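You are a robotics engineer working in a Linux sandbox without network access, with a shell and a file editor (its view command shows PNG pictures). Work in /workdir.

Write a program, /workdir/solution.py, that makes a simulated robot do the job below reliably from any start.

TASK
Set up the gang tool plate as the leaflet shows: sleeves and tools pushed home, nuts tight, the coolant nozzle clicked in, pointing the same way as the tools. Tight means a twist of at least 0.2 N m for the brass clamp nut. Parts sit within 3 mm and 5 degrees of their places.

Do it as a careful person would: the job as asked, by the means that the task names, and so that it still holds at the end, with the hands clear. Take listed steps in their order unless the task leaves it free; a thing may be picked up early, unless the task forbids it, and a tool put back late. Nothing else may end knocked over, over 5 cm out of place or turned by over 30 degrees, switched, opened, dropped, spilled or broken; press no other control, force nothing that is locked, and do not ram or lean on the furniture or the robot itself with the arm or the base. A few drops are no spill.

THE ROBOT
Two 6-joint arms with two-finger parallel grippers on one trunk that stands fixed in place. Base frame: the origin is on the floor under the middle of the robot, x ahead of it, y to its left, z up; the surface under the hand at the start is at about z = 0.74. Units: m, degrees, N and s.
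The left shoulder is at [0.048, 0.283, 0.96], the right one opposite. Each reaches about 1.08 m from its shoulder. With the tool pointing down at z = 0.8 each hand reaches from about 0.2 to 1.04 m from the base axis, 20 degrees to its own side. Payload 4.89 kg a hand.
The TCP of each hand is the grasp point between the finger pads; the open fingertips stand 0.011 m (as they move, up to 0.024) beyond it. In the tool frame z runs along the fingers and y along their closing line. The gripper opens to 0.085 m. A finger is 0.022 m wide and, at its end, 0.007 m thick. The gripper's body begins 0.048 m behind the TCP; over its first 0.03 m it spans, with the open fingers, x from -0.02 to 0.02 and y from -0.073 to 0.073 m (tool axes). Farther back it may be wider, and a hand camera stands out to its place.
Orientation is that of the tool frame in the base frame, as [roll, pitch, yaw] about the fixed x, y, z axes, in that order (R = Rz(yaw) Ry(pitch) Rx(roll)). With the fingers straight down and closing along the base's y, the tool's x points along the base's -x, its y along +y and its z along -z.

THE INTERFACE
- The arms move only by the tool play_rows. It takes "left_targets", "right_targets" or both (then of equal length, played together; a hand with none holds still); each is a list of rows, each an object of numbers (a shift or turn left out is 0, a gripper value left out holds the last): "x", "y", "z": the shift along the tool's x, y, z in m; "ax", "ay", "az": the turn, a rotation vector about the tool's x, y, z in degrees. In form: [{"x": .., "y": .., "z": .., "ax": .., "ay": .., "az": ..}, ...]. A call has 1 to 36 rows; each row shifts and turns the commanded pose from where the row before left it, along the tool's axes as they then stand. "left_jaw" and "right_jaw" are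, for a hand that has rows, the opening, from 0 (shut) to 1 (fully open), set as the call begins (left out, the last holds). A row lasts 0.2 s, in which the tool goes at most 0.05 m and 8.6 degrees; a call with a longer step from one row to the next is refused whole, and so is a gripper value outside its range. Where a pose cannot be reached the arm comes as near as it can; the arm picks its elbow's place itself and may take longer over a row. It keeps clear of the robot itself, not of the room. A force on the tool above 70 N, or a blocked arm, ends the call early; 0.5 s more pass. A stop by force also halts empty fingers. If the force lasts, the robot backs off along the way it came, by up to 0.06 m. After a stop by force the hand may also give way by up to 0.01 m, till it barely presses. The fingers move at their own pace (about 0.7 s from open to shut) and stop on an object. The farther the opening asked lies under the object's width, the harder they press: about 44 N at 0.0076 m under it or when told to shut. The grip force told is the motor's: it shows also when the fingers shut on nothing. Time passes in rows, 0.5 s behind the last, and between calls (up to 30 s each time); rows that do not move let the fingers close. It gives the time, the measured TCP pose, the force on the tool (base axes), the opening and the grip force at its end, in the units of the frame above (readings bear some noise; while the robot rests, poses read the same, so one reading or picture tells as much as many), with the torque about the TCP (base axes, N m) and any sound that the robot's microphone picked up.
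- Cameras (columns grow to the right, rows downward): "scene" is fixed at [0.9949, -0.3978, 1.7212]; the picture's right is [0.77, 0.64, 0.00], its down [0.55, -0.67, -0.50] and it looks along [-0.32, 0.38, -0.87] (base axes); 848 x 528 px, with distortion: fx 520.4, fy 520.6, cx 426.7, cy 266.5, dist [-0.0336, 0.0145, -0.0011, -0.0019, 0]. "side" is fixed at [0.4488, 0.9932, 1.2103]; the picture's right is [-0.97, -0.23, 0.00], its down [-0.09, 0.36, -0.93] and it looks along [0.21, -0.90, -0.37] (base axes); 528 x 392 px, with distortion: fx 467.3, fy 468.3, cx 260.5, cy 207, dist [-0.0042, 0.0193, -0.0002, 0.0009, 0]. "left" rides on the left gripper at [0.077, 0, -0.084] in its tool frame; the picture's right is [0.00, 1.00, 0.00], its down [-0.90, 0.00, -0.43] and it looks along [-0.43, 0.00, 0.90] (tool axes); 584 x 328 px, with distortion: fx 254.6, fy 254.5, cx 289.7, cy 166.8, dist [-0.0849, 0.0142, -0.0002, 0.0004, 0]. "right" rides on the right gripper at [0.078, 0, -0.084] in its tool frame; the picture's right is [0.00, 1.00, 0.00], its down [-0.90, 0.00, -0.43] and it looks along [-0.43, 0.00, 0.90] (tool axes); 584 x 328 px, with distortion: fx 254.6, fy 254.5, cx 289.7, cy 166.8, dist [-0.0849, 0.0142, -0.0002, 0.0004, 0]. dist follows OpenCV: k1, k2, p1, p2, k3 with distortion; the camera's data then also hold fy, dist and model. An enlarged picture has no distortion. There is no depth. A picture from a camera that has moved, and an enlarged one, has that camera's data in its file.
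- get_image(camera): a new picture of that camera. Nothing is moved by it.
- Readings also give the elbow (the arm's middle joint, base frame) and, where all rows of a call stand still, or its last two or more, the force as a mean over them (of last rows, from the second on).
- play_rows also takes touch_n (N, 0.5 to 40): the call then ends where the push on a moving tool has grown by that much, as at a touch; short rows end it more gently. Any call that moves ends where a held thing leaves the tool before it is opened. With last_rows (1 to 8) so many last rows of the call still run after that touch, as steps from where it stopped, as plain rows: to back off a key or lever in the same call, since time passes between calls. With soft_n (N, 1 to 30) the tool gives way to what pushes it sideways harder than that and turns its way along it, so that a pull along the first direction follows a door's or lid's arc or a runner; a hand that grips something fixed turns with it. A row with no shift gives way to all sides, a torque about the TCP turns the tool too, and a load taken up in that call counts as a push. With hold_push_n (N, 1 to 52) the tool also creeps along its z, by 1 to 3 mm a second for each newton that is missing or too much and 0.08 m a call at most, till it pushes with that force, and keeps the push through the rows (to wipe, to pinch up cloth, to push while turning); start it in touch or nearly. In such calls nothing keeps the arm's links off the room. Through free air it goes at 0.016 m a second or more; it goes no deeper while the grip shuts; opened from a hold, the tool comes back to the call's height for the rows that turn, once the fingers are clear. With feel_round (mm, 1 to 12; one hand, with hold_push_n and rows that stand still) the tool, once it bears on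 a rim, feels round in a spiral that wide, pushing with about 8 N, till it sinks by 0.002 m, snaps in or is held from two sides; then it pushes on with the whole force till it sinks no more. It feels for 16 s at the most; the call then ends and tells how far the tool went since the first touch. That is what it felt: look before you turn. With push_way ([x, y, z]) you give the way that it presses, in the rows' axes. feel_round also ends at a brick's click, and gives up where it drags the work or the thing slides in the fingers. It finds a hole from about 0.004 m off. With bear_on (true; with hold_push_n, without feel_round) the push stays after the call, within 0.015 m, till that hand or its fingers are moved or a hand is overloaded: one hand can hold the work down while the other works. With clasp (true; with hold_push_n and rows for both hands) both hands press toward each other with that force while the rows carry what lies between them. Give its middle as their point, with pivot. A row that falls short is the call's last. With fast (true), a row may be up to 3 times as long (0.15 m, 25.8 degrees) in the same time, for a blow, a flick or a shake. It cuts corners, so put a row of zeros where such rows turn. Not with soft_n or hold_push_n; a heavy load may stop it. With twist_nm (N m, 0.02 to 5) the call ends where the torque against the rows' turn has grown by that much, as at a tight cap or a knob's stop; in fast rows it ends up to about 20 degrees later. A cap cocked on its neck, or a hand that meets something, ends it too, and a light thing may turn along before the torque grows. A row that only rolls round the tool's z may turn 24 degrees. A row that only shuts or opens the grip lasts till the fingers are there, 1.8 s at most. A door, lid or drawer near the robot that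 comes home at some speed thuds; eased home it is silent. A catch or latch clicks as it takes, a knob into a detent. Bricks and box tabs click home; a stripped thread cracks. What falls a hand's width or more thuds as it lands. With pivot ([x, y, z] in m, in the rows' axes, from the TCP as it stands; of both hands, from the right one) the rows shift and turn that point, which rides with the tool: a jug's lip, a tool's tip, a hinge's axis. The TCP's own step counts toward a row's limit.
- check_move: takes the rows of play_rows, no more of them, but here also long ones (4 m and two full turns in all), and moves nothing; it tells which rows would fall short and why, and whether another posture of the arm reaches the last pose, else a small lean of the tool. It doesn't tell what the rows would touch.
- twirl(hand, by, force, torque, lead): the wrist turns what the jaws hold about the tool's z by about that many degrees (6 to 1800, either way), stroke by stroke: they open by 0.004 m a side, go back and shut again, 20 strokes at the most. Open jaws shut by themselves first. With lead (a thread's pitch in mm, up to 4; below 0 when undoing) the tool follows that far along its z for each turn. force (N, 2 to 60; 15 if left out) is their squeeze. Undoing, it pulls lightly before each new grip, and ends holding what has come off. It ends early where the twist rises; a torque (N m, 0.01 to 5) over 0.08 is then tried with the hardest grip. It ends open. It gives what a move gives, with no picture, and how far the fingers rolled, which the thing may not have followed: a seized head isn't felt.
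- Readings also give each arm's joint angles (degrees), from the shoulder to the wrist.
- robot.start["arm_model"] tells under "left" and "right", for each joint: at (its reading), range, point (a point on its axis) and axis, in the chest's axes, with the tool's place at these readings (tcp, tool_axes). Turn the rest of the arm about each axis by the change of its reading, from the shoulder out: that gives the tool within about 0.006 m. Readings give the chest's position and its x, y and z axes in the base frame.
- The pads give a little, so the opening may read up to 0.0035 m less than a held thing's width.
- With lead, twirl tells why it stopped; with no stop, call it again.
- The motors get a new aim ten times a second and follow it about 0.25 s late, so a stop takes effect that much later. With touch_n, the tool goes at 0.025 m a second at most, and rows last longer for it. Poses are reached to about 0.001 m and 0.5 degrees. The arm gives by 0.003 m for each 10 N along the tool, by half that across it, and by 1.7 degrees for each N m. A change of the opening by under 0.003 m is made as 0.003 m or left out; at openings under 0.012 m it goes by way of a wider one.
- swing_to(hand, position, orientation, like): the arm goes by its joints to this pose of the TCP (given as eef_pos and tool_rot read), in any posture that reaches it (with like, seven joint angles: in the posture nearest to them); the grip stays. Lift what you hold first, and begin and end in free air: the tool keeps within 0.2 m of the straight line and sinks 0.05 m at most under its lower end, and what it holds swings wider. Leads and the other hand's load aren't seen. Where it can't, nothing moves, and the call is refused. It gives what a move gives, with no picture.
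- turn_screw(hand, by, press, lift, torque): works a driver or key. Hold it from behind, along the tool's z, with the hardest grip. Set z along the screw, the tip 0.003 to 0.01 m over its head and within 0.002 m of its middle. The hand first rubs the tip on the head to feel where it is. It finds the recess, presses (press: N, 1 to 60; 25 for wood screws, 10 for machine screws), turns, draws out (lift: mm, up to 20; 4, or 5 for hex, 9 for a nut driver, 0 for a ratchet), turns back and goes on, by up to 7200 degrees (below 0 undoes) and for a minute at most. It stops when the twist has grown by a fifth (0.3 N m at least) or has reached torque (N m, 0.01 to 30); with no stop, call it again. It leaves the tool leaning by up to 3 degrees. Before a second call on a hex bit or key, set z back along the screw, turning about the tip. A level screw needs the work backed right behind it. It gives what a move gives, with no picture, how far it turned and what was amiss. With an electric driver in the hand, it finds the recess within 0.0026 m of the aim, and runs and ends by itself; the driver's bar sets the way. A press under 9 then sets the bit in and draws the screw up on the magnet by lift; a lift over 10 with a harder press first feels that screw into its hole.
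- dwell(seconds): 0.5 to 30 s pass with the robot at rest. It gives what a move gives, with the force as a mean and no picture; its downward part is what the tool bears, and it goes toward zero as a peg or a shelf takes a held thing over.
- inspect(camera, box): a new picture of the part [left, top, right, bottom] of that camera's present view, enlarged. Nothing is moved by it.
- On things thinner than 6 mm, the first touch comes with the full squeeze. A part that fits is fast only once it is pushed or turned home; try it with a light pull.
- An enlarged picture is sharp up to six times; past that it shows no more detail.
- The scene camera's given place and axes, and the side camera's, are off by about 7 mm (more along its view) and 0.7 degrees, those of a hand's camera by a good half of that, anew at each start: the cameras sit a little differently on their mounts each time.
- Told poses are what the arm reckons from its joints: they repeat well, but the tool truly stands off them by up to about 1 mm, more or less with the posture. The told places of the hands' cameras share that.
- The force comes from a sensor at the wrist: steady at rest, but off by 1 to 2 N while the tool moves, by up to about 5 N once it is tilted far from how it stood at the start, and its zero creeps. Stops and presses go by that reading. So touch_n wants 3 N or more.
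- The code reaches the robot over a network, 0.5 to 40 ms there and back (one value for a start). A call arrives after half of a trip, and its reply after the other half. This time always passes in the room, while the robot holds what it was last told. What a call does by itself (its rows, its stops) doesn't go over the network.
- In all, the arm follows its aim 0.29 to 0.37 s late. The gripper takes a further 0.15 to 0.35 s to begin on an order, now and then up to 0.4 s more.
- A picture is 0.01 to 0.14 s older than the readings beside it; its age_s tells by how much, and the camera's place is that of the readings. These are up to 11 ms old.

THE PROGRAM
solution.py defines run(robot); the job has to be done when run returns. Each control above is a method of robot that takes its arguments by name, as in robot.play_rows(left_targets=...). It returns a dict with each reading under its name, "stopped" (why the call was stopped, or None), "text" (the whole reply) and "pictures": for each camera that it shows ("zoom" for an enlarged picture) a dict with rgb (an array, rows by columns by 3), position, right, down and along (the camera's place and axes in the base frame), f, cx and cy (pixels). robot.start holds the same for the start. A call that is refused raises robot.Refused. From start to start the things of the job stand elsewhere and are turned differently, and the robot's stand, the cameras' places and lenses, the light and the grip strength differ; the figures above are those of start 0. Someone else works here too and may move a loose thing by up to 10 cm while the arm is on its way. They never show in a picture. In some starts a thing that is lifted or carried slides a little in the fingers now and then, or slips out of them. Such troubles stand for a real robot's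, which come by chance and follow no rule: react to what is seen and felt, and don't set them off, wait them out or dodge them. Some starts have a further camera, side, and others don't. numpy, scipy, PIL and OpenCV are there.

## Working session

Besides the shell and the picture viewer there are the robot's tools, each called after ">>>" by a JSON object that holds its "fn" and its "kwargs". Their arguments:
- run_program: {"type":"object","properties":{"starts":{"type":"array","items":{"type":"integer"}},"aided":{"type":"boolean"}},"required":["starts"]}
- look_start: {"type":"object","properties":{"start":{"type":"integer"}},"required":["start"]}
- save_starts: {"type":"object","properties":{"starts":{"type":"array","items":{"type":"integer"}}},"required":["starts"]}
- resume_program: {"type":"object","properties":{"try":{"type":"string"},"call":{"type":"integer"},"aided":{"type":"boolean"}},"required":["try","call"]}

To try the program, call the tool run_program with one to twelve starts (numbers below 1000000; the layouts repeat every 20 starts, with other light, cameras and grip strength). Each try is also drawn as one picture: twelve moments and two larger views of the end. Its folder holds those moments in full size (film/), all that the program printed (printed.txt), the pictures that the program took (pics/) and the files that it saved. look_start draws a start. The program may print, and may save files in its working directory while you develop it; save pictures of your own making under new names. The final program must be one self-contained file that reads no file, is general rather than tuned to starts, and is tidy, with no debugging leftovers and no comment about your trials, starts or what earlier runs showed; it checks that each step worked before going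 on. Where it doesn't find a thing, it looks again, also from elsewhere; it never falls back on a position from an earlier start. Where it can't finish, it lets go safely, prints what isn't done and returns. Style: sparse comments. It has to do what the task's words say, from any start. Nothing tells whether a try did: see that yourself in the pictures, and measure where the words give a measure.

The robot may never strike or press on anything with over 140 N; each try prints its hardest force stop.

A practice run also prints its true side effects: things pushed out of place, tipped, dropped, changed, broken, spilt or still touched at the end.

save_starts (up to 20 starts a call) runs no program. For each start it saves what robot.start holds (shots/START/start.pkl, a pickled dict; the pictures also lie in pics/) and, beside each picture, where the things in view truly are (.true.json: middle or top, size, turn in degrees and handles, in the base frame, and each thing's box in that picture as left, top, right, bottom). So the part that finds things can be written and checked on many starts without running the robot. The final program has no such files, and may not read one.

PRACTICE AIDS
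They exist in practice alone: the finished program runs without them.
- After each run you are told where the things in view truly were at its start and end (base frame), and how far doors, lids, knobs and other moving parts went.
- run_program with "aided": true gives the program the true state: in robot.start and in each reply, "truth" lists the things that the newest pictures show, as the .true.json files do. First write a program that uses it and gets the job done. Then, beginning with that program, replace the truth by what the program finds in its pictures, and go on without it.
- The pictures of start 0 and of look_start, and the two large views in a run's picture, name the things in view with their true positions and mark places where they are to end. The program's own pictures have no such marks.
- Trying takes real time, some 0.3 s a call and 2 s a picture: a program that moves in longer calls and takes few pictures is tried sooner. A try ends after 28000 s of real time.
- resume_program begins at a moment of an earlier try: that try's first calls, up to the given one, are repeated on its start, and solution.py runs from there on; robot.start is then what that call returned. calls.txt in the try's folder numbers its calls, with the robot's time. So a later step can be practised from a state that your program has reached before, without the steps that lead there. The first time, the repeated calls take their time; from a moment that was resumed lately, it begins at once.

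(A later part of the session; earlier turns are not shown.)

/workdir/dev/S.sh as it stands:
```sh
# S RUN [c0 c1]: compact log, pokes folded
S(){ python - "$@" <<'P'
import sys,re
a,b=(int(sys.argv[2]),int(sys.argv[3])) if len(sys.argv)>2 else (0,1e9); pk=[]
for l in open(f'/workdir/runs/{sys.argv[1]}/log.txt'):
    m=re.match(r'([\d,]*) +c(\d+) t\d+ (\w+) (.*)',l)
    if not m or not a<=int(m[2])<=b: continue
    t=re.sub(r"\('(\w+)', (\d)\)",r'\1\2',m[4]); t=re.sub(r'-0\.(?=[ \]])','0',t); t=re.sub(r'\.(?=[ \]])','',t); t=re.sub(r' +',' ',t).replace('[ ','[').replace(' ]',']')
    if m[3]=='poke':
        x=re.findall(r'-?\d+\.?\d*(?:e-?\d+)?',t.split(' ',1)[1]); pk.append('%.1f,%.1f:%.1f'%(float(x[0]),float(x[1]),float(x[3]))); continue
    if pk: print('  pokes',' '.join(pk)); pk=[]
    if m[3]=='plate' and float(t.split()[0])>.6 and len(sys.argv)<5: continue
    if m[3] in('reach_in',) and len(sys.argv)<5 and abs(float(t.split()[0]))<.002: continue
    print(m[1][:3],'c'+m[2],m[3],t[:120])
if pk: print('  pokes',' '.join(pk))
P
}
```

>>> {"fn": "run_program", "kwargs": {"starts": [41,42,43,46,48,50,52,53,54,55,56,57]}}

```text
start 41: the program ran to its end; ended at 1582 s after 1077 calls; force stops 0; side effects: none; picture: runs/025_start41/film.png
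truly, at the start (base frame, m): gang tool plate middle [0.788, -0.054, 0.775], turned -167.0 degrees; split tool holder middle [0.83, 0.319, 0.76], turned 155.0 degrees; bronze reducing sleeve middle [0.867, -0.158, 0.77], turned -76.0 degrees; red bar stop middle [0.77, -0.298, 0.77], turned -76.0 degrees; split tool holder middle [0.775, 0.516, 0.76], turned 100.0 degrees; bronze reducing sleeve middle [0.881, -0.213, 0.77], turned -76.0 degrees; yellow center drill middle [0.744, -0.189, 0.77], turned -76.0 degrees; split tool holder middle [0.894, 0.09, 0.76], turned 63.0 degrees; bronze reducing sleeve middle [0.895, -0.267, 0.77], turned -76.0 degrees; blue twist drill middle [0.775, -0.355, 0.77], turned -76.0 degrees; split tool holder middle [0.753, 0.197, 0.76], turned 20.0 degrees; bronze reducing sleeve middle [0.908, -0.321, 0.77], turned -76.0 degrees; green countersink middle [0.756, -0.244, 0.77], turned -76.0 degrees; brass clamp nut middle [0.573, 0.458, 0.748], turned -30.0 degrees; brass clamp nut middle [0.62, 0.255, 0.748], turned -131.0 degrees; brass clamp nut middle [0.566, 0.089, 0.748], turned -94.0 degrees
truly, at the end (base frame, m): gang tool plate middle [0.736, -0.05, 0.775], turned -152.0 degrees; split tool holder middle [0.839, 0.005, 0.776], turned -153.0 degrees; bronze reducing sleeve middle [0.841, 0.016, 0.778], turned -153.0 degrees; red bar stop middle [0.77, -0.298, 0.77], turned -76.0 degrees; split tool holder middle [0.664, -0.088, 0.776], turned -152.0 degrees; bronze reducing sleeve middle [0.867, -0.217, 0.767], turned -67.0 degrees; yellow center drill middle [0.744, -0.189, 0.77], turned -76.0 degrees; split tool holder middle [0.781, -0.026, 0.776], turned -153.0 degrees; bronze reducing sleeve middle [0.725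, -0.046, 0.778], turned -152.0 degrees; blue twist drill middle [0.775, -0.355, 0.77], turned -76.0 degrees; split tool holder middle [0.723, -0.057, 0.776], turned -152.0 degrees; bronze reducing sleeve middle [0.783, -0.015, 0.778], turned -153.0 degrees; green countersink middle [0.756, -0.244, 0.77], turned -76.0 degrees; brass clamp nut middle [0.573, 0.458, 0.748], turned -30.0 degrees; brass clamp nut middle [0.62, 0.255, 0.748], turned -131.0 degrees; brass clamp nut middle [0.566, 0.089, 0.748], turned -94.0 degrees
Not done: sleeve 4, red 1, yellow 2, blue 3, green 4, nut 1, nut 2, nut 3, nut 4, nozzle 1
calls 1077 t 1582.1 real 2881 fail {'hol0': 0.3, 'sle1': 1, 'sle3': 9.1}

start 42: the program ran to its end; ended at 1902 s after 794 calls; force stops 0; side effects: none; picture: runs/025_start42/film.png
truly, at the start (base frame, m): gang tool plate middle [0.605, 0.028, 0.775], turned 172.0 degrees; split tool holder middle [0.773, 0.201, 0.76], turned -57.0 degrees; bronze reducing sleeve middle [0.735, -0.136, 0.77], turned -89.0 degrees; red bar stop middle [0.607, -0.249, 0.77], turned -89.0 degrees; split tool holder middle [0.689, 0.249, 0.76], turned -44.0 degrees; bronze reducing sleeve middle [0.736, -0.192, 0.77], turned -89.0 degrees; yellow center drill middle [0.607, -0.137, 0.77], turned -89.0 degrees; split tool holder middle [0.651, 0.361, 0.76], turned 54.0 degrees; bronze reducing sleeve middle [0.736, -0.248, 0.77], turned -89.0 degrees; blue twist drill middle [0.599, -0.305, 0.77], turned -89.0 degrees; split tool holder middle [0.561, 0.513, 0.76], turned -161.0 degrees; bronze reducing sleeve middle [0.737, -0.304, 0.77], turned -89.0 degrees; green countersink middle [0.607, -0.193, 0.77], turned -89.0 degrees; brass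 clamp nut middle [0.589, 0.245, 0.748], turned 109.0 degrees; brass clamp nut middle [0.58, 0.391, 0.748], turned 66.0 degrees; brass clamp nut middle [0.419, 0.409, 0.748], turned -70.0 degrees
truly, at the end (base frame, m): gang tool plate middle [0.605, 0.028, 0.775], turned 172.0 degrees; split tool holder middle [0.721, 0.012, 0.776], turned 171.0 degrees; bronze reducing sleeve middle [0.729, 0.02, 0.778], turned 171.0 degrees; red bar stop middle [0.734, 0.051, 0.777], turned 171.0 degrees; split tool holder middle [0.656, 0.021, 0.776], turned 172.0 degrees; bronze reducing sleeve middle [0.664, 0.029, 0.778], turned 172.0 degrees; yellow center drill middle [0.668, 0.059, 0.777], turned 172.0 degrees; split tool holder middle [0.59, 0.03, 0.776], turned 172.0 degrees; bronze reducing sleeve middle [0.598, 0.039, 0.778], turned 173.0 degrees; blue twist drill middle [0.604, 0.079, 0.777], turned 173.0 degrees; split tool holder middle [0.525, 0.038, 0.776], turned 171.0 degrees; bronze reducing sleeve middle [0.533, 0.047, 0.778], turned 171.0 degrees; green countersink middle [0.538, 0.077, 0.777], turned 171.0 degrees; brass clamp nut middle [0.643, 0.032, 0.804], turned 66.0 degrees; brass clamp nut middle [0.578, 0.041, 0.804], turned 5.0 degrees; brass clamp nut middle [0.512, 0.05, 0.804], turned -124.0 degrees
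The gang tool plate is set up.
calls 794 t 1902.0 real 4866 fail {'sle1': 0.3, 'stage': 0.5}

start 43: the program ran to its end; ended at 1965 s after 821 calls; force stops 0; side effects: none; picture: runs/025_start43/film.png
truly, at the start (base frame, m): gang tool plate middle [0.831, 0.15, 0.775], turned -96.0 degrees; split tool holder middle [0.569, 0.144, 0.76], turned -25.0 degrees; bronze reducing sleeve middle [0.869, -0.26, 0.77], turned -113.0 degrees; red bar stop middle [0.706, -0.313, 0.77], turned -113.0 degrees; split tool holder middle [0.552, 0.237, 0.76], turned -170.0 degrees; bronze reducing sleeve middle [0.847, -0.312, 0.77], turned -113.0 degrees; yellow center drill middle [0.751, -0.21, 0.77], turned -113.0 degrees; split tool holder middle [0.941, 0.253, 0.76], turned 148.0 degrees; bronze reducing sleeve middle [0.825, -0.363, 0.77], turned -113.0 degrees; blue twist drill middle [0.676, -0.361, 0.77], turned -113.0 degrees; split tool holder middle [0.936, 0.182, 0.76], turned 75.0 degrees; bronze reducing sleeve middle [0.803, -0.415, 0.77], turned -113.0 degrees; green countersink middle [0.728, -0.261, 0.77], turned -113.0 degrees; brass clamp nut middle [0.962, 0.369, 0.748], turned 9.0 degrees; brass clamp nut middle [0.771, -0.058, 0.748], turned 101.0 degrees; brass clamp nut middle [0.691, 0.057, 0.748], turned -109.0 degrees
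truly, at the end (base frame, m): gang tool plate middle [0.786, 0.077, 0.775], turned -81.0 degrees; split tool holder middle [0.769, 0.193, 0.776], turned -83.0 degrees; bronze reducing sleeve middle [0.759, 0.199, 0.778], turned -83.0 degrees; red bar stop middle [0.728, 0.195, 0.777], turned -82.0 degrees; split tool holder middle [0.779, 0.128, 0.776], turned -83.0 degrees; bronze reducing sleeve middle [0.769, 0.133, 0.778], turned -83.0 degrees; yellow center drill middle [0.739, 0.13, 0.777], turned -82.0 degrees; split tool holder middle [0.789, 0.062, 0.776], turned -83.0 degrees; bronze reducing sleeve middle [0.779, 0.068, 0.778], turned -82.0 degrees; blue twist drill middle [0.739, 0.063, 0.777], turned -83.0 degrees; split tool holder middle [0.799, -0.003, 0.776], turned -83.0 degrees; bronze reducing sleeve middle [0.789, 0.003, 0.778], turned -82.0 degrees; green countersink middle [0.758, -0.001, 0.777], turned -82.0 degrees; brass clamp nut middle [0.792, -0.018, 0.804], turned -27.0 degrees; brass clamp nut middle [0.772, 0.112, 0.804], turned 86.0 degrees; brass clamp nut middle [0.762, 0.177, 0.804], turned -124.0 degrees
The gang tool plate is set up.
calls 821 t 1965.4 real 4997 fail {'hol0': 0.9, 'stage': 0.5, 'nut3': 1, 'noz0': 0.3}

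start 46: the program ran to its end; ended at 2097 s after 823 calls; force stops 0; side effects: none; picture: runs/025_start46/film.png
truly, at the start (base frame, m): gang tool plate middle [0.757, 0.18, 0.775], turned 90.0 degrees; split tool holder middle [0.653, 0.075, 0.76], turned -42.0 degrees; bronze reducing sleeve middle [0.76, -0.118, 0.77], turned -72.0 degrees; red bar stop middle [0.671, -0.264, 0.77], turned -72.0 degrees; split tool holder middle [0.909, 0.49, 0.76], turned 84.0 degrees; bronze reducing sleeve middle [0.777, -0.171, 0.77], turned -72.0 degrees; yellow center drill middle [0.638, -0.156, 0.77], turned -72.0 degrees; split tool holder middle [0.65, 0.358, 0.76], turned -135.0 degrees; bronze reducing sleeve middle [0.794, -0.224, 0.77], turned -72.0 degrees; blue twist drill middle [0.679, -0.32, 0.77], turned -72.0 degrees; split tool holder middle [0.869, 0.118, 0.76], turned 123.0 degrees; bronze reducing sleeve middle [0.811, -0.278, 0.77], turned -72.0 degrees; green countersink middle [0.654, -0.21, 0.77], turned -72.0 degrees; brass clamp nut middle [0.766, -0.019, 0.748], turned 36.0 degrees; brass clamp nut middle [0.465, 0.334, 0.748], turned -127.0 degrees; brass clamp nut middle [0.511, 0.12, 0.748], turned 104.0 degrees
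truly, at the end (base frame, m): gang tool plate middle [0.711, 0.127, 0.775], turned 45.0 degrees; split tool holder middle [0.629, 0.043, 0.776], turned 45.0 degrees; bronze reducing sleeve middle [0.631, 0.032, 0.778], turned 45.0 degrees; red bar stop middle [0.653, 0.009, 0.777], turned 45.0 degrees; split tool holder middle [0.768, 0.184, 0.776], turned 44.0 degrees; bronze reducing sleeve middle [0.678, 0.079, 0.778], turned -140.0 degrees; yellow center drill middle [0.7, 0.058, 0.777], turned 47.0 degrees; split tool holder middle [0.721, 0.137, 0.776], turned 44.0 degrees; bronze reducing sleeve middle [0.723, 0.126, 0.778], turned 44.0 degrees; blue twist drill middle [0.751, 0.096, 0.776], turned 44.0 degrees; split tool holder middle [0.676, 0.09, 0.776], turned 47.0 degrees; bronze reducing sleeve middle [0.769, 0.173, 0.778], turned 44.0 degrees; green countersink middle [0.791, 0.151, 0.777], turned 44.0 degrees; brass clamp nut middle [0.645, 0.047, 0.804], turned 29.0 degrees; brass clamp nut middle [0.784, 0.188, 0.804], turned -165.0 degrees; brass clamp nut middle [0.738, 0.141, 0.804], turned 75.0 degrees
The gang tool plate is set up.
calls 823 t 2097.1 real 5206 fail {'hol0': 0.6, 'sle1': 1, 'sle3': 1.3, 'stage': 1.0}

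start 48: the program ran to its end; ended at 1868 s after 734 calls; force stops 0; side effects: none; picture: runs/025_start48/film.png
truly, at the start (base frame, m): gang tool plate middle [0.762, 0.134, 0.775], turned -87.0 degrees; split tool holder middle [0.804, 0.394, 0.76], turned -26.0 degrees; bronze reducing sleeve middle [0.736, -0.122, 0.77], turned -100.0 degrees; red bar stop middle [0.589, -0.21, 0.77], turned -100.0 degrees; split tool holder middle [0.601, 0.044, 0.76], turned 138.0 degrees; bronze reducing sleeve middle [0.726, -0.178, 0.77], turned -100.0 degrees; yellow center drill middle [0.61, -0.1, 0.77], turned -100.0 degrees; split tool holder middle [0.632, 0.139, 0.76], turned -60.0 degrees; bronze reducing sleeve middle [0.716, -0.233, 0.77], turned -100.0 degrees; blue twist drill middle [0.571, -0.264, 0.77], turned -100.0 degrees; split tool holder middle [0.904, 0.434, 0.76], turned -30.0 degrees; bronze reducing sleeve middle [0.707, -0.288, 0.77], turned -100.0 degrees; green countersink middle [0.6, -0.155, 0.77], turned -100.0 degrees; brass clamp nut middle [0.662, 0.32, 0.748], turned 155.0 degrees; brass clamp nut middle [0.508, 0.243, 0.748], turned 159.0 degrees; brass clamp nut middle [0.735, 0.641, 0.748], turned 91.0 degrees
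truly, at the end (base frame, m): gang tool plate middle [0.762, 0.134, 0.775], turned -87.0 degrees; split tool holder middle [0.763, 0.119, 0.776], turned -89.0 degrees; bronze reducing sleeve middle [0.747, 0.257, 0.778], turned -87.0 degrees; red bar stop middle [0.716, 0.255, 0.777], turned -87.0 degrees; split tool holder middle [0.76, 0.185, 0.776], turned -87.0 degrees; bronze reducing sleeve middle [0.75, 0.191, 0.778], turned -87.0 degrees; yellow center drill middle [0.72, 0.19, 0.777], turned -87.0 degrees; split tool holder middle [0.756, 0.25, 0.776], turned -87.0 degrees; bronze reducing sleeve middle [0.754, 0.126, 0.778], turned -89.0 degrees; blue twist drill middle [0.714, 0.125, 0.777], turned -89.0 degrees; split tool holder middle [0.767, 0.053, 0.776], turned -88.0 degrees; bronze reducing sleeve middle [0.757, 0.06, 0.778], turned -88.0 degrees; green countersink middle [0.726, 0.059, 0.777], turned -89.0 degrees; brass clamp nut middle [0.755, 0.104, 0.804], turned 121.0 degrees; brass clamp nut middle [0.758, 0.038, 0.804], turned 105.0 degrees; brass clamp nut middle [0.748, 0.236, 0.804], turned 43.0 degrees
The gang tool plate is set up.
calls 734 t 1867.5 real 4699 fail {'stage': 0.5, 'nut0': 0.6, 'noz0': 0.3}

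start 50: the program ran to its end; ended at 2303 s after 1021 calls; force stops 0; side effects: none; picture: runs/025_start50/film.png
truly, at the start (base frame, m): gang tool plate middle [0.792, 0.157, 0.775], turned 97.0 degrees; split tool holder middle [0.662, 0.015, 0.76], turned -98.0 degrees; bronze reducing sleeve middle [0.871, -0.138, 0.77], turned -107.0 degrees; red bar stop middle [0.715, -0.206, 0.77], turned -107.0 degrees; split tool holder middle [0.91, 0.204, 0.76], turned 170.0 degrees; bronze reducing sleeve middle [0.854, -0.192, 0.77], turned -107.0 degrees; yellow center drill middle [0.749, -0.1, 0.77], turned -107.0 degrees; split tool holder middle [0.572, 0.138, 0.76], turned 110.0 degrees; bronze reducing sleeve middle [0.838, -0.245, 0.77], turned -107.0 degrees; blue twist drill middle [0.689, -0.257, 0.77], turned -107.0 degrees; split tool holder middle [0.724, 0.43, 0.76], turned -1.0 degrees; bronze reducing sleeve middle [0.821, -0.298, 0.77], turned -107.0 degrees; green countersink middle [0.732, -0.153, 0.77], turned -107.0 degrees; brass clamp nut middle [0.655, 0.089, 0.748], turned 81.0 degrees; brass clamp nut middle [0.82, 0.369, 0.748], turned -78.0 degrees; brass clamp nut middle [0.913, 0.269, 0.748], turned 84.0 degrees
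truly, at the end (base frame, m): gang tool plate middle [0.685, 0.15, 0.775], turned 37.0 degrees; split tool holder middle [0.75, 0.199, 0.776], turned 36.0 degrees; bronze reducing sleeve middle [0.591, 0.068, 0.778], turned 37.0 degrees; red bar stop middle [0.609, 0.043, 0.777], turned 37.0 degrees; split tool holder middle [0.697, 0.159, 0.776], turned 36.0 degrees; bronze reducing sleeve middle [0.644, 0.108, 0.778], turned 37.0 degrees; yellow center drill middle [0.662, 0.084, 0.777], turned 36.0 degrees; split tool holder middle [0.591, 0.08, 0.776], turned 36.0 degrees; bronze reducing sleeve middle [0.697, 0.147, 0.778], turned 36.0 degrees; blue twist drill middle [0.72, 0.115, 0.777], turned 36.0 degrees; split tool holder middle [0.644, 0.12, 0.776], turned 37.0 degrees; bronze reducing sleeve middle [0.75, 0.187, 0.778], turned 36.0 degrees; green countersink middle [0.768, 0.162, 0.777], turned 37.0 degrees; brass clamp nut middle [0.767, 0.2, 0.804], turned 77.0 degrees; brass clamp nut middle [0.714, 0.16, 0.804], turned -104.0 degrees; brass clamp nut middle [0.661, 0.121, 0.804], turned 54.0 degrees
The gang tool plate is set up.
calls 1021 t 2302.6 real 5624 fail {'hol0': 0.6, 'sle0': 2, 'stage': 0.5, 'nut1': 1, 'nut3': 1, 'noz0': 0.3}

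start 52: the program ran to its end; ended at 1968 s after 783 calls; force stops 0; side effects: none; picture: runs/025_start52/film.png
truly, at the start (base frame, m): gang tool plate middle [0.74, 0.021, 0.775], turned 19.0 degrees; split tool holder middle [0.697, 0.262, 0.76], turned 155.0 degrees; bronze reducing sleeve middle [0.866, -0.131, 0.77], turned -87.0 degrees; red bar stop middle [0.743, -0.25, 0.77], turned -87.0 degrees; split tool holder middle [0.805, 0.237, 0.76], turned -164.0 degrees; bronze reducing sleeve middle [0.869, -0.187, 0.77], turned -87.0 degrees; yellow center drill middle [0.738, -0.138, 0.77], turned -87.0 degrees; split tool holder middle [0.544, 0.335, 0.76], turned 111.0 degrees; bronze reducing sleeve middle [0.872, -0.243, 0.77], turned -87.0 degrees; blue twist drill middle [0.737, -0.306, 0.77], turned -87.0 degrees; split tool holder middle [0.786, 0.369, 0.76], turned -66.0 degrees; bronze reducing sleeve middle [0.875, -0.299, 0.77], turned -87.0 degrees; green countersink middle [0.74, -0.194, 0.77], turned -87.0 degrees; brass clamp nut middle [0.779, 0.133, 0.748], turned 102.0 degrees; brass clamp nut middle [0.581, 0.428, 0.748], turned -176.0 degrees; brass clamp nut middle [0.998, 0.365, 0.748], turned 32.0 degrees
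truly, at the end (base frame, m): gang tool plate middle [0.637, 0.002, 0.775], turned 34.0 degrees; split tool holder middle [0.54, -0.063, 0.776], turned 34.0 degrees; bronze reducing sleeve middle [0.54, -0.075, 0.778], turned 34.0 degrees; red bar stop middle [0.557, -0.101, 0.777], turned 34.0 degrees; split tool holder middle [0.595, -0.026, 0.776], turned 33.0 degrees; bronze reducing sleeve middle [0.594, -0.038, 0.778], turned 34.0 degrees; yellow center drill middle [0.61, -0.063, 0.777], turned 33.0 degrees; split tool holder middle [0.649, 0.011, 0.776], turned 34.0 degrees; bronze reducing sleeve middle [0.649, -0.001, 0.778], turned 34.0 degrees; blue twist drill middle [0.671, -0.035, 0.777], turned 33.0 degrees; split tool holder middle [0.704, 0.048, 0.776], turned 33.0 degrees; bronze reducing sleeve middle [0.703, 0.036, 0.778], turned 33.0 degrees; green countersink middle [0.72, 0.01, 0.777], turned 32.0 degrees; brass clamp nut middle [0.557, -0.063, 0.804], turned -94.0 degrees; brass clamp nut middle [0.666, 0.011, 0.804], turned 121.0 degrees; brass clamp nut middle [0.721, 0.048, 0.804], turned 19.0 degrees
The gang tool plate is set up.
calls 783 t 1968.1 real 4989 fail {'hol0': 0.3, 'stage': 0.5, 'nut3': 0.3}

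start 53: the program ran to its end; ended at 2126 s after 834 calls; force stops 0; side effects: none; picture: runs/025_start53/film.png
truly, at the start (base frame, m): gang tool plate middle [0.79, -0.024, 0.775], turned 178.0 degrees; split tool holder middle [0.888, 0.138, 0.76], turned -30.0 degrees; bronze reducing sleeve middle [0.824, -0.11, 0.77], turned -92.0 degrees; red bar stop middle [0.691, -0.217, 0.77], turned -92.0 degrees; split tool holder middle [0.707, 0.399, 0.76], turned 152.0 degrees; bronze reducing sleeve middle [0.822, -0.166, 0.77], turned -92.0 degrees; yellow center drill middle [0.697, -0.105, 0.77], turned -92.0 degrees; split tool holder middle [0.958, 0.361, 0.76], turned -18.0 degrees; bronze reducing sleeve middle [0.82, -0.222, 0.77], turned -92.0 degrees; blue twist drill middle [0.68, -0.273, 0.77], turned -92.0 degrees; split tool holder middle [0.758, 0.191, 0.76], turned -3.0 degrees; bronze reducing sleeve middle [0.818, -0.278, 0.77], turned -92.0 degrees; green countersink middle [0.694, -0.161, 0.77], turned -92.0 degrees; brass clamp nut middle [0.897, 0.237, 0.748], turned 146.0 degrees; brass clamp nut middle [0.711, 0.305, 0.748], turned 5.0 degrees; brass clamp nut middle [0.79, 0.079, 0.748], turned 45.0 degrees
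truly, at the end (base frame, m): gang tool plate middle [0.663, 0.0, 0.775], turned 178.0 degrees; split tool holder middle [0.648, 0.0, 0.776], turned 177.0 degrees; bronze reducing sleeve middle [0.787, 0.004, 0.778], turned 178.0 degrees; red bar stop middle [0.788, 0.035, 0.777], turned 177.0 degrees; split tool holder middle [0.78, -0.005, 0.776], turned 177.0 degrees; bronze reducing sleeve middle [0.721, 0.006, 0.778], turned 176.0 degrees; yellow center drill middle [0.723, 0.036, 0.777], turned 177.0 degrees; split tool holder middle [0.582, 0.002, 0.776], turned 176.0 degrees; bronze reducing sleeve middle [0.655, 0.009, 0.778], turned 177.0 degrees; blue twist drill middle [0.657, 0.049, 0.777], turned 177.0 degrees; split tool holder middle [0.714, -0.003, 0.776], turned 177.0 degrees; bronze reducing sleeve middle [0.59, 0.011, 0.778], turned 177.0 degrees; green countersink middle [0.592, 0.043, 0.777], turned 177.0 degrees; brass clamp nut middle [0.634, 0.01, 0.804], turned 105.0 degrees; brass clamp nut middle [0.7, 0.007, 0.804], turned -32.0 degrees; brass clamp nut middle [0.766, 0.004, 0.804], turned 4.0 degrees
The gang tool plate is set up.
calls 834 t 2126.3 real 5417 fail {'hol0': 0.3, 'stage': 0.5, 'noz0': 0.3}

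start 54: the program ran to its end; ended at 2201 s after 951 calls; force stops 0; side effects: none; picture: runs/025_start54/film.png
truly, at the start (base frame, m): gang tool plate middle [0.589, -0.136, 0.775], turned -4.0 degrees; split tool holder middle [0.828, 0.372, 0.76], turned 4.0 degrees; bronze reducing sleeve middle [0.72, -0.277, 0.77], turned -100.0 degrees; red bar stop middle [0.574, -0.366, 0.77], turned -100.0 degrees; split tool holder middle [0.606, 0.024, 0.76], turned -99.0 degrees; bronze reducing sleeve middle [0.71, -0.333, 0.77], turned -100.0 degrees; yellow center drill middle [0.594, -0.256, 0.77], turned -100.0 degrees; split tool holder middle [0.448, 0.096, 0.76], turned -32.0 degrees; bronze reducing sleeve middle [0.701, -0.388, 0.77], turned -100.0 degrees; blue twist drill middle [0.555, -0.42, 0.77], turned -100.0 degrees; split tool holder middle [0.737, 0.059, 0.76], turned 9.0 degrees; bronze reducing sleeve middle [0.691, -0.443, 0.77], turned -100.0 degrees; green countersink middle [0.584, -0.311, 0.77], turned -100.0 degrees; brass clamp nut middle [0.753, -0.069, 0.748], turned 14.0 degrees; brass clamp nut middle [0.825, 0.217, 0.748], turned 36.0 degrees; brass clamp nut middle [0.832, 0.076, 0.748], turned 53.0 degrees
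truly, at the end (base frame, m): gang tool plate middle [0.56, -0.1, 0.775], turned 26.0 degrees; split tool holder middle [0.632, -0.064, 0.776], turned 25.0 degrees; bronze reducing sleeve middle [0.57, -0.104, 0.778], turned -156.0 degrees; red bar stop middle [0.465, -0.191, 0.777], turned 24.0 degrees; split tool holder middle [0.573, -0.093, 0.776], turned 25.0 degrees; bronze reducing sleeve middle [0.63, -0.076, 0.778], turned 28.0 degrees; yellow center drill middle [0.523, -0.16, 0.777], turned 25.0 degrees; split tool holder middle [0.513, -0.122, 0.776], turned 24.0 degrees; bronze reducing sleeve middle [0.511, -0.133, 0.778], turned 23.0 degrees; blue twist drill middle [0.587, -0.141, 0.777], turned 25.0 degrees; split tool holder middle [0.454, -0.151, 0.776], turned 25.0 degrees; bronze reducing sleeve middle [0.452, -0.162, 0.778], turned 25.0 degrees; green countersink middle [0.643, -0.104, 0.777], turned 25.0 degrees; brass clamp nut middle [0.471, -0.153, 0.804], turned -21.0 degrees; brass clamp nut middle [0.649, -0.067, 0.804], turned -18.0 degrees; brass clamp nut middle [0.59, -0.095, 0.804], turned 15.0 degrees
The gang tool plate is set up.
calls 951 t 2200.7 real 5486 fail {'hol0': 0.3, 'sle0': 3, 'sle1': 0.3, 'stage': 0.5}

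start 55: the program ran to its end; ended at 2117 s after 858 calls; force stops 0; side effects: none; picture: runs/025_start55/film.png
truly, at the start (base frame, m): gang tool plate middle [0.895, 0.053, 0.775], turned -93.0 degrees; split tool holder middle [0.863, 0.327, 0.76], turned -148.0 degrees; bronze reducing sleeve middle [0.963, -0.227, 0.77], turned -92.0 degrees; red bar stop middle [0.831, -0.335, 0.77], turned -92.0 degrees; split tool holder middle [0.731, 0.159, 0.76], turned -69.0 degrees; bronze reducing sleeve middle [0.961, -0.283, 0.77], turned -92.0 degrees; yellow center drill middle [0.835, -0.223, 0.77], turned -92.0 degrees; split tool holder middle [0.517, 0.353, 0.76], turned 139.0 degrees; bronze reducing sleeve middle [0.96, -0.339, 0.77], turned -92.0 degrees; blue twist drill middle [0.82, -0.391, 0.77], turned -92.0 degrees; split tool holder middle [0.787, 0.234, 0.76], turned 152.0 degrees; bronze reducing sleeve middle [0.958, -0.395, 0.77], turned -92.0 degrees; green countersink middle [0.833, -0.279, 0.77], turned -92.0 degrees; brass clamp nut middle [0.808, 0.086, 0.748], turned -25.0 degrees; brass clamp nut middle [0.597, 0.332, 0.748], turned -153.0 degrees; brass clamp nut middle [0.676, 0.053, 0.748], turned -121.0 degrees
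truly, at the end (base frame, m): gang tool plate middle [0.786, 0.026, 0.775], turned -108.0 degrees; split tool holder middle [0.782, 0.011, 0.776], turned -109.0 degrees; bronze reducing sleeve middle [0.756, -0.042, 0.778], turned -109.0 degrees; red bar stop middle [0.786, 0.157, 0.777], turned -109.0 degrees; split tool holder middle [0.802, 0.074, 0.776], turned -108.0 degrees; bronze reducing sleeve middle [0.815, 0.147, 0.778], turned -108.0 degrees; yellow center drill middle [0.767, 0.093, 0.777], turned -109.0 degrees; split tool holder middle [0.762, -0.052, 0.776], turned -109.0 degrees; bronze reducing sleeve middle [0.795, 0.084, 0.778], turned -108.0 degrees; blue twist drill middle [0.737, 0.034, 0.777], turned -109.0 degrees; split tool holder middle [0.822, 0.137, 0.776], turned -109.0 degrees; bronze reducing sleeve middle [0.775, 0.021, 0.778], turned -109.0 degrees; green countersink middle [0.727, -0.032, 0.777], turned -110.0 degrees; brass clamp nut middle [0.789, 0.064, 0.804], turned -50.0 degrees; brass clamp nut middle [0.749, -0.062, 0.804], turned 153.0 degrees; brass clamp nut middle [0.808, 0.127, 0.804], turned -143.0 degrees
The gang tool plate is set up.
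calls 858 t 2116.5 real 5337 fail {'hol0': 0.6, 'hol3': 0.6, 'stage': 0.5, 'noz0': 0.3}

start 56: the program ran to its end; ended at 704 s after 448 calls; force stops 0; side effects: none; picture: runs/025_start56/film.png
truly, at the start (base frame, m): gang tool plate middle [0.524, 0.165, 0.775], turned -18.0 degrees; split tool holder middle [0.746, 0.076, 0.76], turned 28.0 degrees; bronze reducing sleeve middle [0.684, -0.091, 0.77], turned -107.0 degrees; red bar stop middle [0.528, -0.159, 0.77], turned -107.0 degrees; split tool holder middle [0.572, 0.337, 0.76], turned -130.0 degrees; bronze reducing sleeve middle [0.668, -0.144, 0.77], turned -107.0 degrees; yellow center drill middle [0.562, -0.053, 0.77], turned -107.0 degrees; split tool holder middle [0.43, 0.333, 0.76], turned 140.0 degrees; bronze reducing sleeve middle [0.651, -0.198, 0.77], turned -107.0 degrees; blue twist drill middle [0.503, -0.21, 0.77], turned -107.0 degrees; split tool holder middle [0.816, 0.446, 0.76], turned -119.0 degrees; bronze reducing sleeve middle [0.635, -0.251, 0.77], turned -107.0 degrees; green countersink middle [0.545, -0.106, 0.77], turned -107.0 degrees; brass clamp nut middle [0.79, 0.344, 0.748], turned -58.0 degrees; brass clamp nut middle [0.539, 0.409, 0.748], turned -123.0 degrees; brass clamp nut middle [0.578, 0.466, 0.748], turned 19.0 degrees
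truly, at the end (base frame, m): gang tool plate middle [0.56, 0.175, 0.775], turned -48.0 degrees; split tool holder middle [0.482, 0.262, 0.776], turned -49.0 degrees; bronze reducing sleeve middle [0.47, 0.262, 0.778], turned -49.0 degrees; red bar stop middle [0.528, -0.159, 0.77], turned -107.0 degrees; split tool holder middle [0.526, 0.213, 0.776], turned -49.0 degrees; bronze reducing sleeve middle [0.995, -0.166, 0.751], turned -73.0 degrees; yellow center drill middle [0.562, -0.053, 0.77], turned -107.0 degrees; split tool holder middle [0.57, 0.164, 0.776], turned -49.0 degrees; bronze reducing sleeve middle [0.514, 0.213, 0.778], turned -49.0 degrees; blue twist drill middle [0.503, -0.21, 0.77], turned -107.0 degrees; split tool holder middle [0.614, 0.115, 0.776], turned -48.0 degrees; bronze reducing sleeve middle [0.559, 0.164, 0.778], turned -49.0 degrees; green countersink middle [0.545, -0.106, 0.77], turned -107.0 degrees; brass clamp nut middle [0.79, 0.344, 0.748], turned -58.0 degrees; brass clamp nut middle [0.539, 0.409, 0.748], turned -123.0 degrees; brass clamp nut middle [0.578, 0.466, 0.748], turned 19.0 degrees
Not done: sleeve 4, red 1, yellow 2, blue 3, green 4, nut 1, nut 2, nut 3, nut 4, nozzle 1
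calls 448 t 703.6 real 1500 fail {'hol0': 0.3, 'sle1': 1, 'sle3': 9}

start 57: the program ran to its end; ended at 2339 s after 1037 calls; force stops 0; side effects: none; picture: runs/025_start57/film.png
truly, at the start (base frame, m): gang tool plate middle [0.713, -0.036, 0.775], turned -91.0 degrees; split tool holder middle [0.511, 0.062, 0.76], turned 65.0 degrees; bronze reducing sleeve middle [0.768, -0.26, 0.77], turned -90.0 degrees; red bar stop middle [0.639, -0.371, 0.77], turned -90.0 degrees; split tool holder middle [0.431, 0.208, 0.76], turned -27.0 degrees; bronze reducing sleeve middle [0.768, -0.316, 0.77], turned -90.0 degrees; yellow center drill middle [0.641, -0.259, 0.77], turned -90.0 degrees; split tool holder middle [0.643, 0.259, 0.76], turned 122.0 degrees; bronze reducing sleeve middle [0.768, -0.372, 0.77], turned -90.0 degrees; blue twist drill middle [0.629, -0.427, 0.77], turned -90.0 degrees; split tool holder middle [0.507, 0.192, 0.76], turned -158.0 degrees; bronze reducing sleeve middle [0.767, -0.428, 0.77], turned -90.0 degrees; green countersink middle [0.639, -0.315, 0.77], turned -90.0 degrees; brass clamp nut middle [0.62, -0.075, 0.748], turned -126.0 degrees; brass clamp nut middle [0.512, -0.167, 0.748], turned -75.0 degrees; brass clamp nut middle [0.666, 0.192, 0.748], turned 3.0 degrees
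truly, at the end (base frame, m): gang tool plate middle [0.713, -0.036, 0.775], turned -91.0 degrees; split tool holder middle [0.714, 0.015, 0.776], turned -92.0 degrees; bronze reducing sleeve middle [0.707, 0.088, 0.778], turned -93.0 degrees; red bar stop middle [0.675, 0.09, 0.777], turned -96.0 degrees; split tool holder middle [0.713, -0.051, 0.776], turned -92.0 degrees; bronze reducing sleeve middle [0.705, 0.022, 0.778], turned -92.0 degrees; yellow center drill middle [0.675, 0.023, 0.777], turned -93.0 degrees; split tool holder middle [0.711, -0.117, 0.776], turned -92.0 degrees; bronze reducing sleeve middle [0.704, -0.044, 0.778], turned -91.0 degrees; blue twist drill middle [0.663, -0.043, 0.777], turned -91.0 degrees; split tool holder middle [0.716, 0.081, 0.776], turned -93.0 degrees; bronze reducing sleeve middle [0.702, -0.11, 0.778], turned -91.0 degrees; green countersink middle [0.671, -0.109, 0.777], turned -92.0 degrees; brass clamp nut middle [0.705, 0.001, 0.804], turned -76.0 degrees; brass clamp nut middle [0.703, -0.065, 0.804], turned -99.0 degrees; brass clamp nut middle [0.702, -0.131, 0.804], turned -31.0 degrees
The gang tool plate is set up.
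calls 1037 t 2338.9 real 5675 fail {'sle0': 1, 'red0': 1.6, 'stage': 0.5, 'noz0': 2.2}
```

```bash
cd /workdir && . dev/S.sh; for s in 41 56 57 54 50 46 43; do echo == $s; grep -E " (trouble|recovery|gone) " runs/025_start$s/log.txt | cut -c1-170; done
```

```text
== 41
    c255 t410 trouble ('sleeve', 1) the sleeve has slipped out of the fingers
    c440 t694 trouble ('sleeve', 3) the sleeve or the plate is not to be seen
133 c445 t708 gone nut [572.2 457.8 739.9][ 0. -0. -0.]
    c534 t825 trouble ('sleeve', 3) the sleeve or the plate is not to be seen
258 c694 t1049 gone nut [572.1 457.4 739.9][ 0. -0. -0.]
308 c792 t1182 gone nut [572.1 457.4 739.9][ 0. -0. -0.]
    c881 t1300 trouble ('sleeve', 3) the sleeve or the plate is not to be seen
357 c886 t1315 gone nut [572.1 457.7 739.9][ 0. -0. -0.]
407 c984 t1449 gone nut [572.1 457.7 739.9][ 0. -0. -0.]
    c1042 t1527 trouble ('sleeve', 3) the sleeve or the plate is not to be seen
439 c1045 t1538 gone nut [571.8 458.  739.9][-0. -0.  0.]
== 56
    c246 t386 trouble ('sleeve', 1) the sleeve hasn't come down to the table
    c335 t538 trouble ('sleeve', 3) there is no way to get at a sleeve
    c339 t544 trouble ('sleeve', 3) there is no way to get at a sleeve
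    c369 t586 trouble ('sleeve', 3) there is no way to get at a sleeve
    c373 t592 trouble ('sleeve', 3) there is no way to get at a sleeve
    c377 t598 trouble ('sleeve', 3) there is no way to get at a sleeve
    c407 t642 trouble ('sleeve', 3) there is no way to get at a sleeve
    c411 t648 trouble ('sleeve', 3) there is no way to get at a sleeve
    c415 t653 trouble ('sleeve', 3) there is no way to get at a sleeve
    c445 t696 trouble ('sleeve', 3) there is no way to get at a sleeve
== 57
    c186 t283 trouble ('sleeve', 0) the sleeve has slipped out of the fingers
    c357 t567 trouble ('red', 0) the red has slipped out of the fingers
093 c380 t598 gone red [ 555.8 -279.6  770. ][ 0.1 90.   9.6]
    c909 t2089 trouble ('nozzle', 0) the nozzle has slipped out of the fingers
== 54
    c218 t346 trouble ('sleeve', 0) the sleeve has slipped out of the fingers
    c240 t377 trouble ('sleeve', 0) the sleeve hasn't come down to the table
068 c273 t419 gone sleeve [ 772.  -173.   751.8][-179.7   85.9 -165.5]
    c323 t494 trouble ('sleeve', 0) the sleeve has slipped out of the fingers
== 50
    c308 t523 trouble ('sleeve', 0) the sleeve has slipped out of the fingers
    c330 t556 trouble ('sleeve', 0) the sleeve has slipped out of the fingers
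    c760 t1427 trouble ('nut', 1) the nut has slipped out of the fingers
    c872 t1899 trouble ('nut', 3) the nut has slipped out of the fingers
== 46
    c255 t424 trouble ('sleeve', 1) the sleeve has slipped out of the fingers
    c348 t580 trouble ('sleeve', 3) the sleeve has slipped out of the fingers
== 43
038 c107 t149 gone holder [551.7 237.3 739.6][   0.2   -0.2 -171.7]
    c691 t1587 trouble ('nut', 3) the nut has slipped out of the fingers
```

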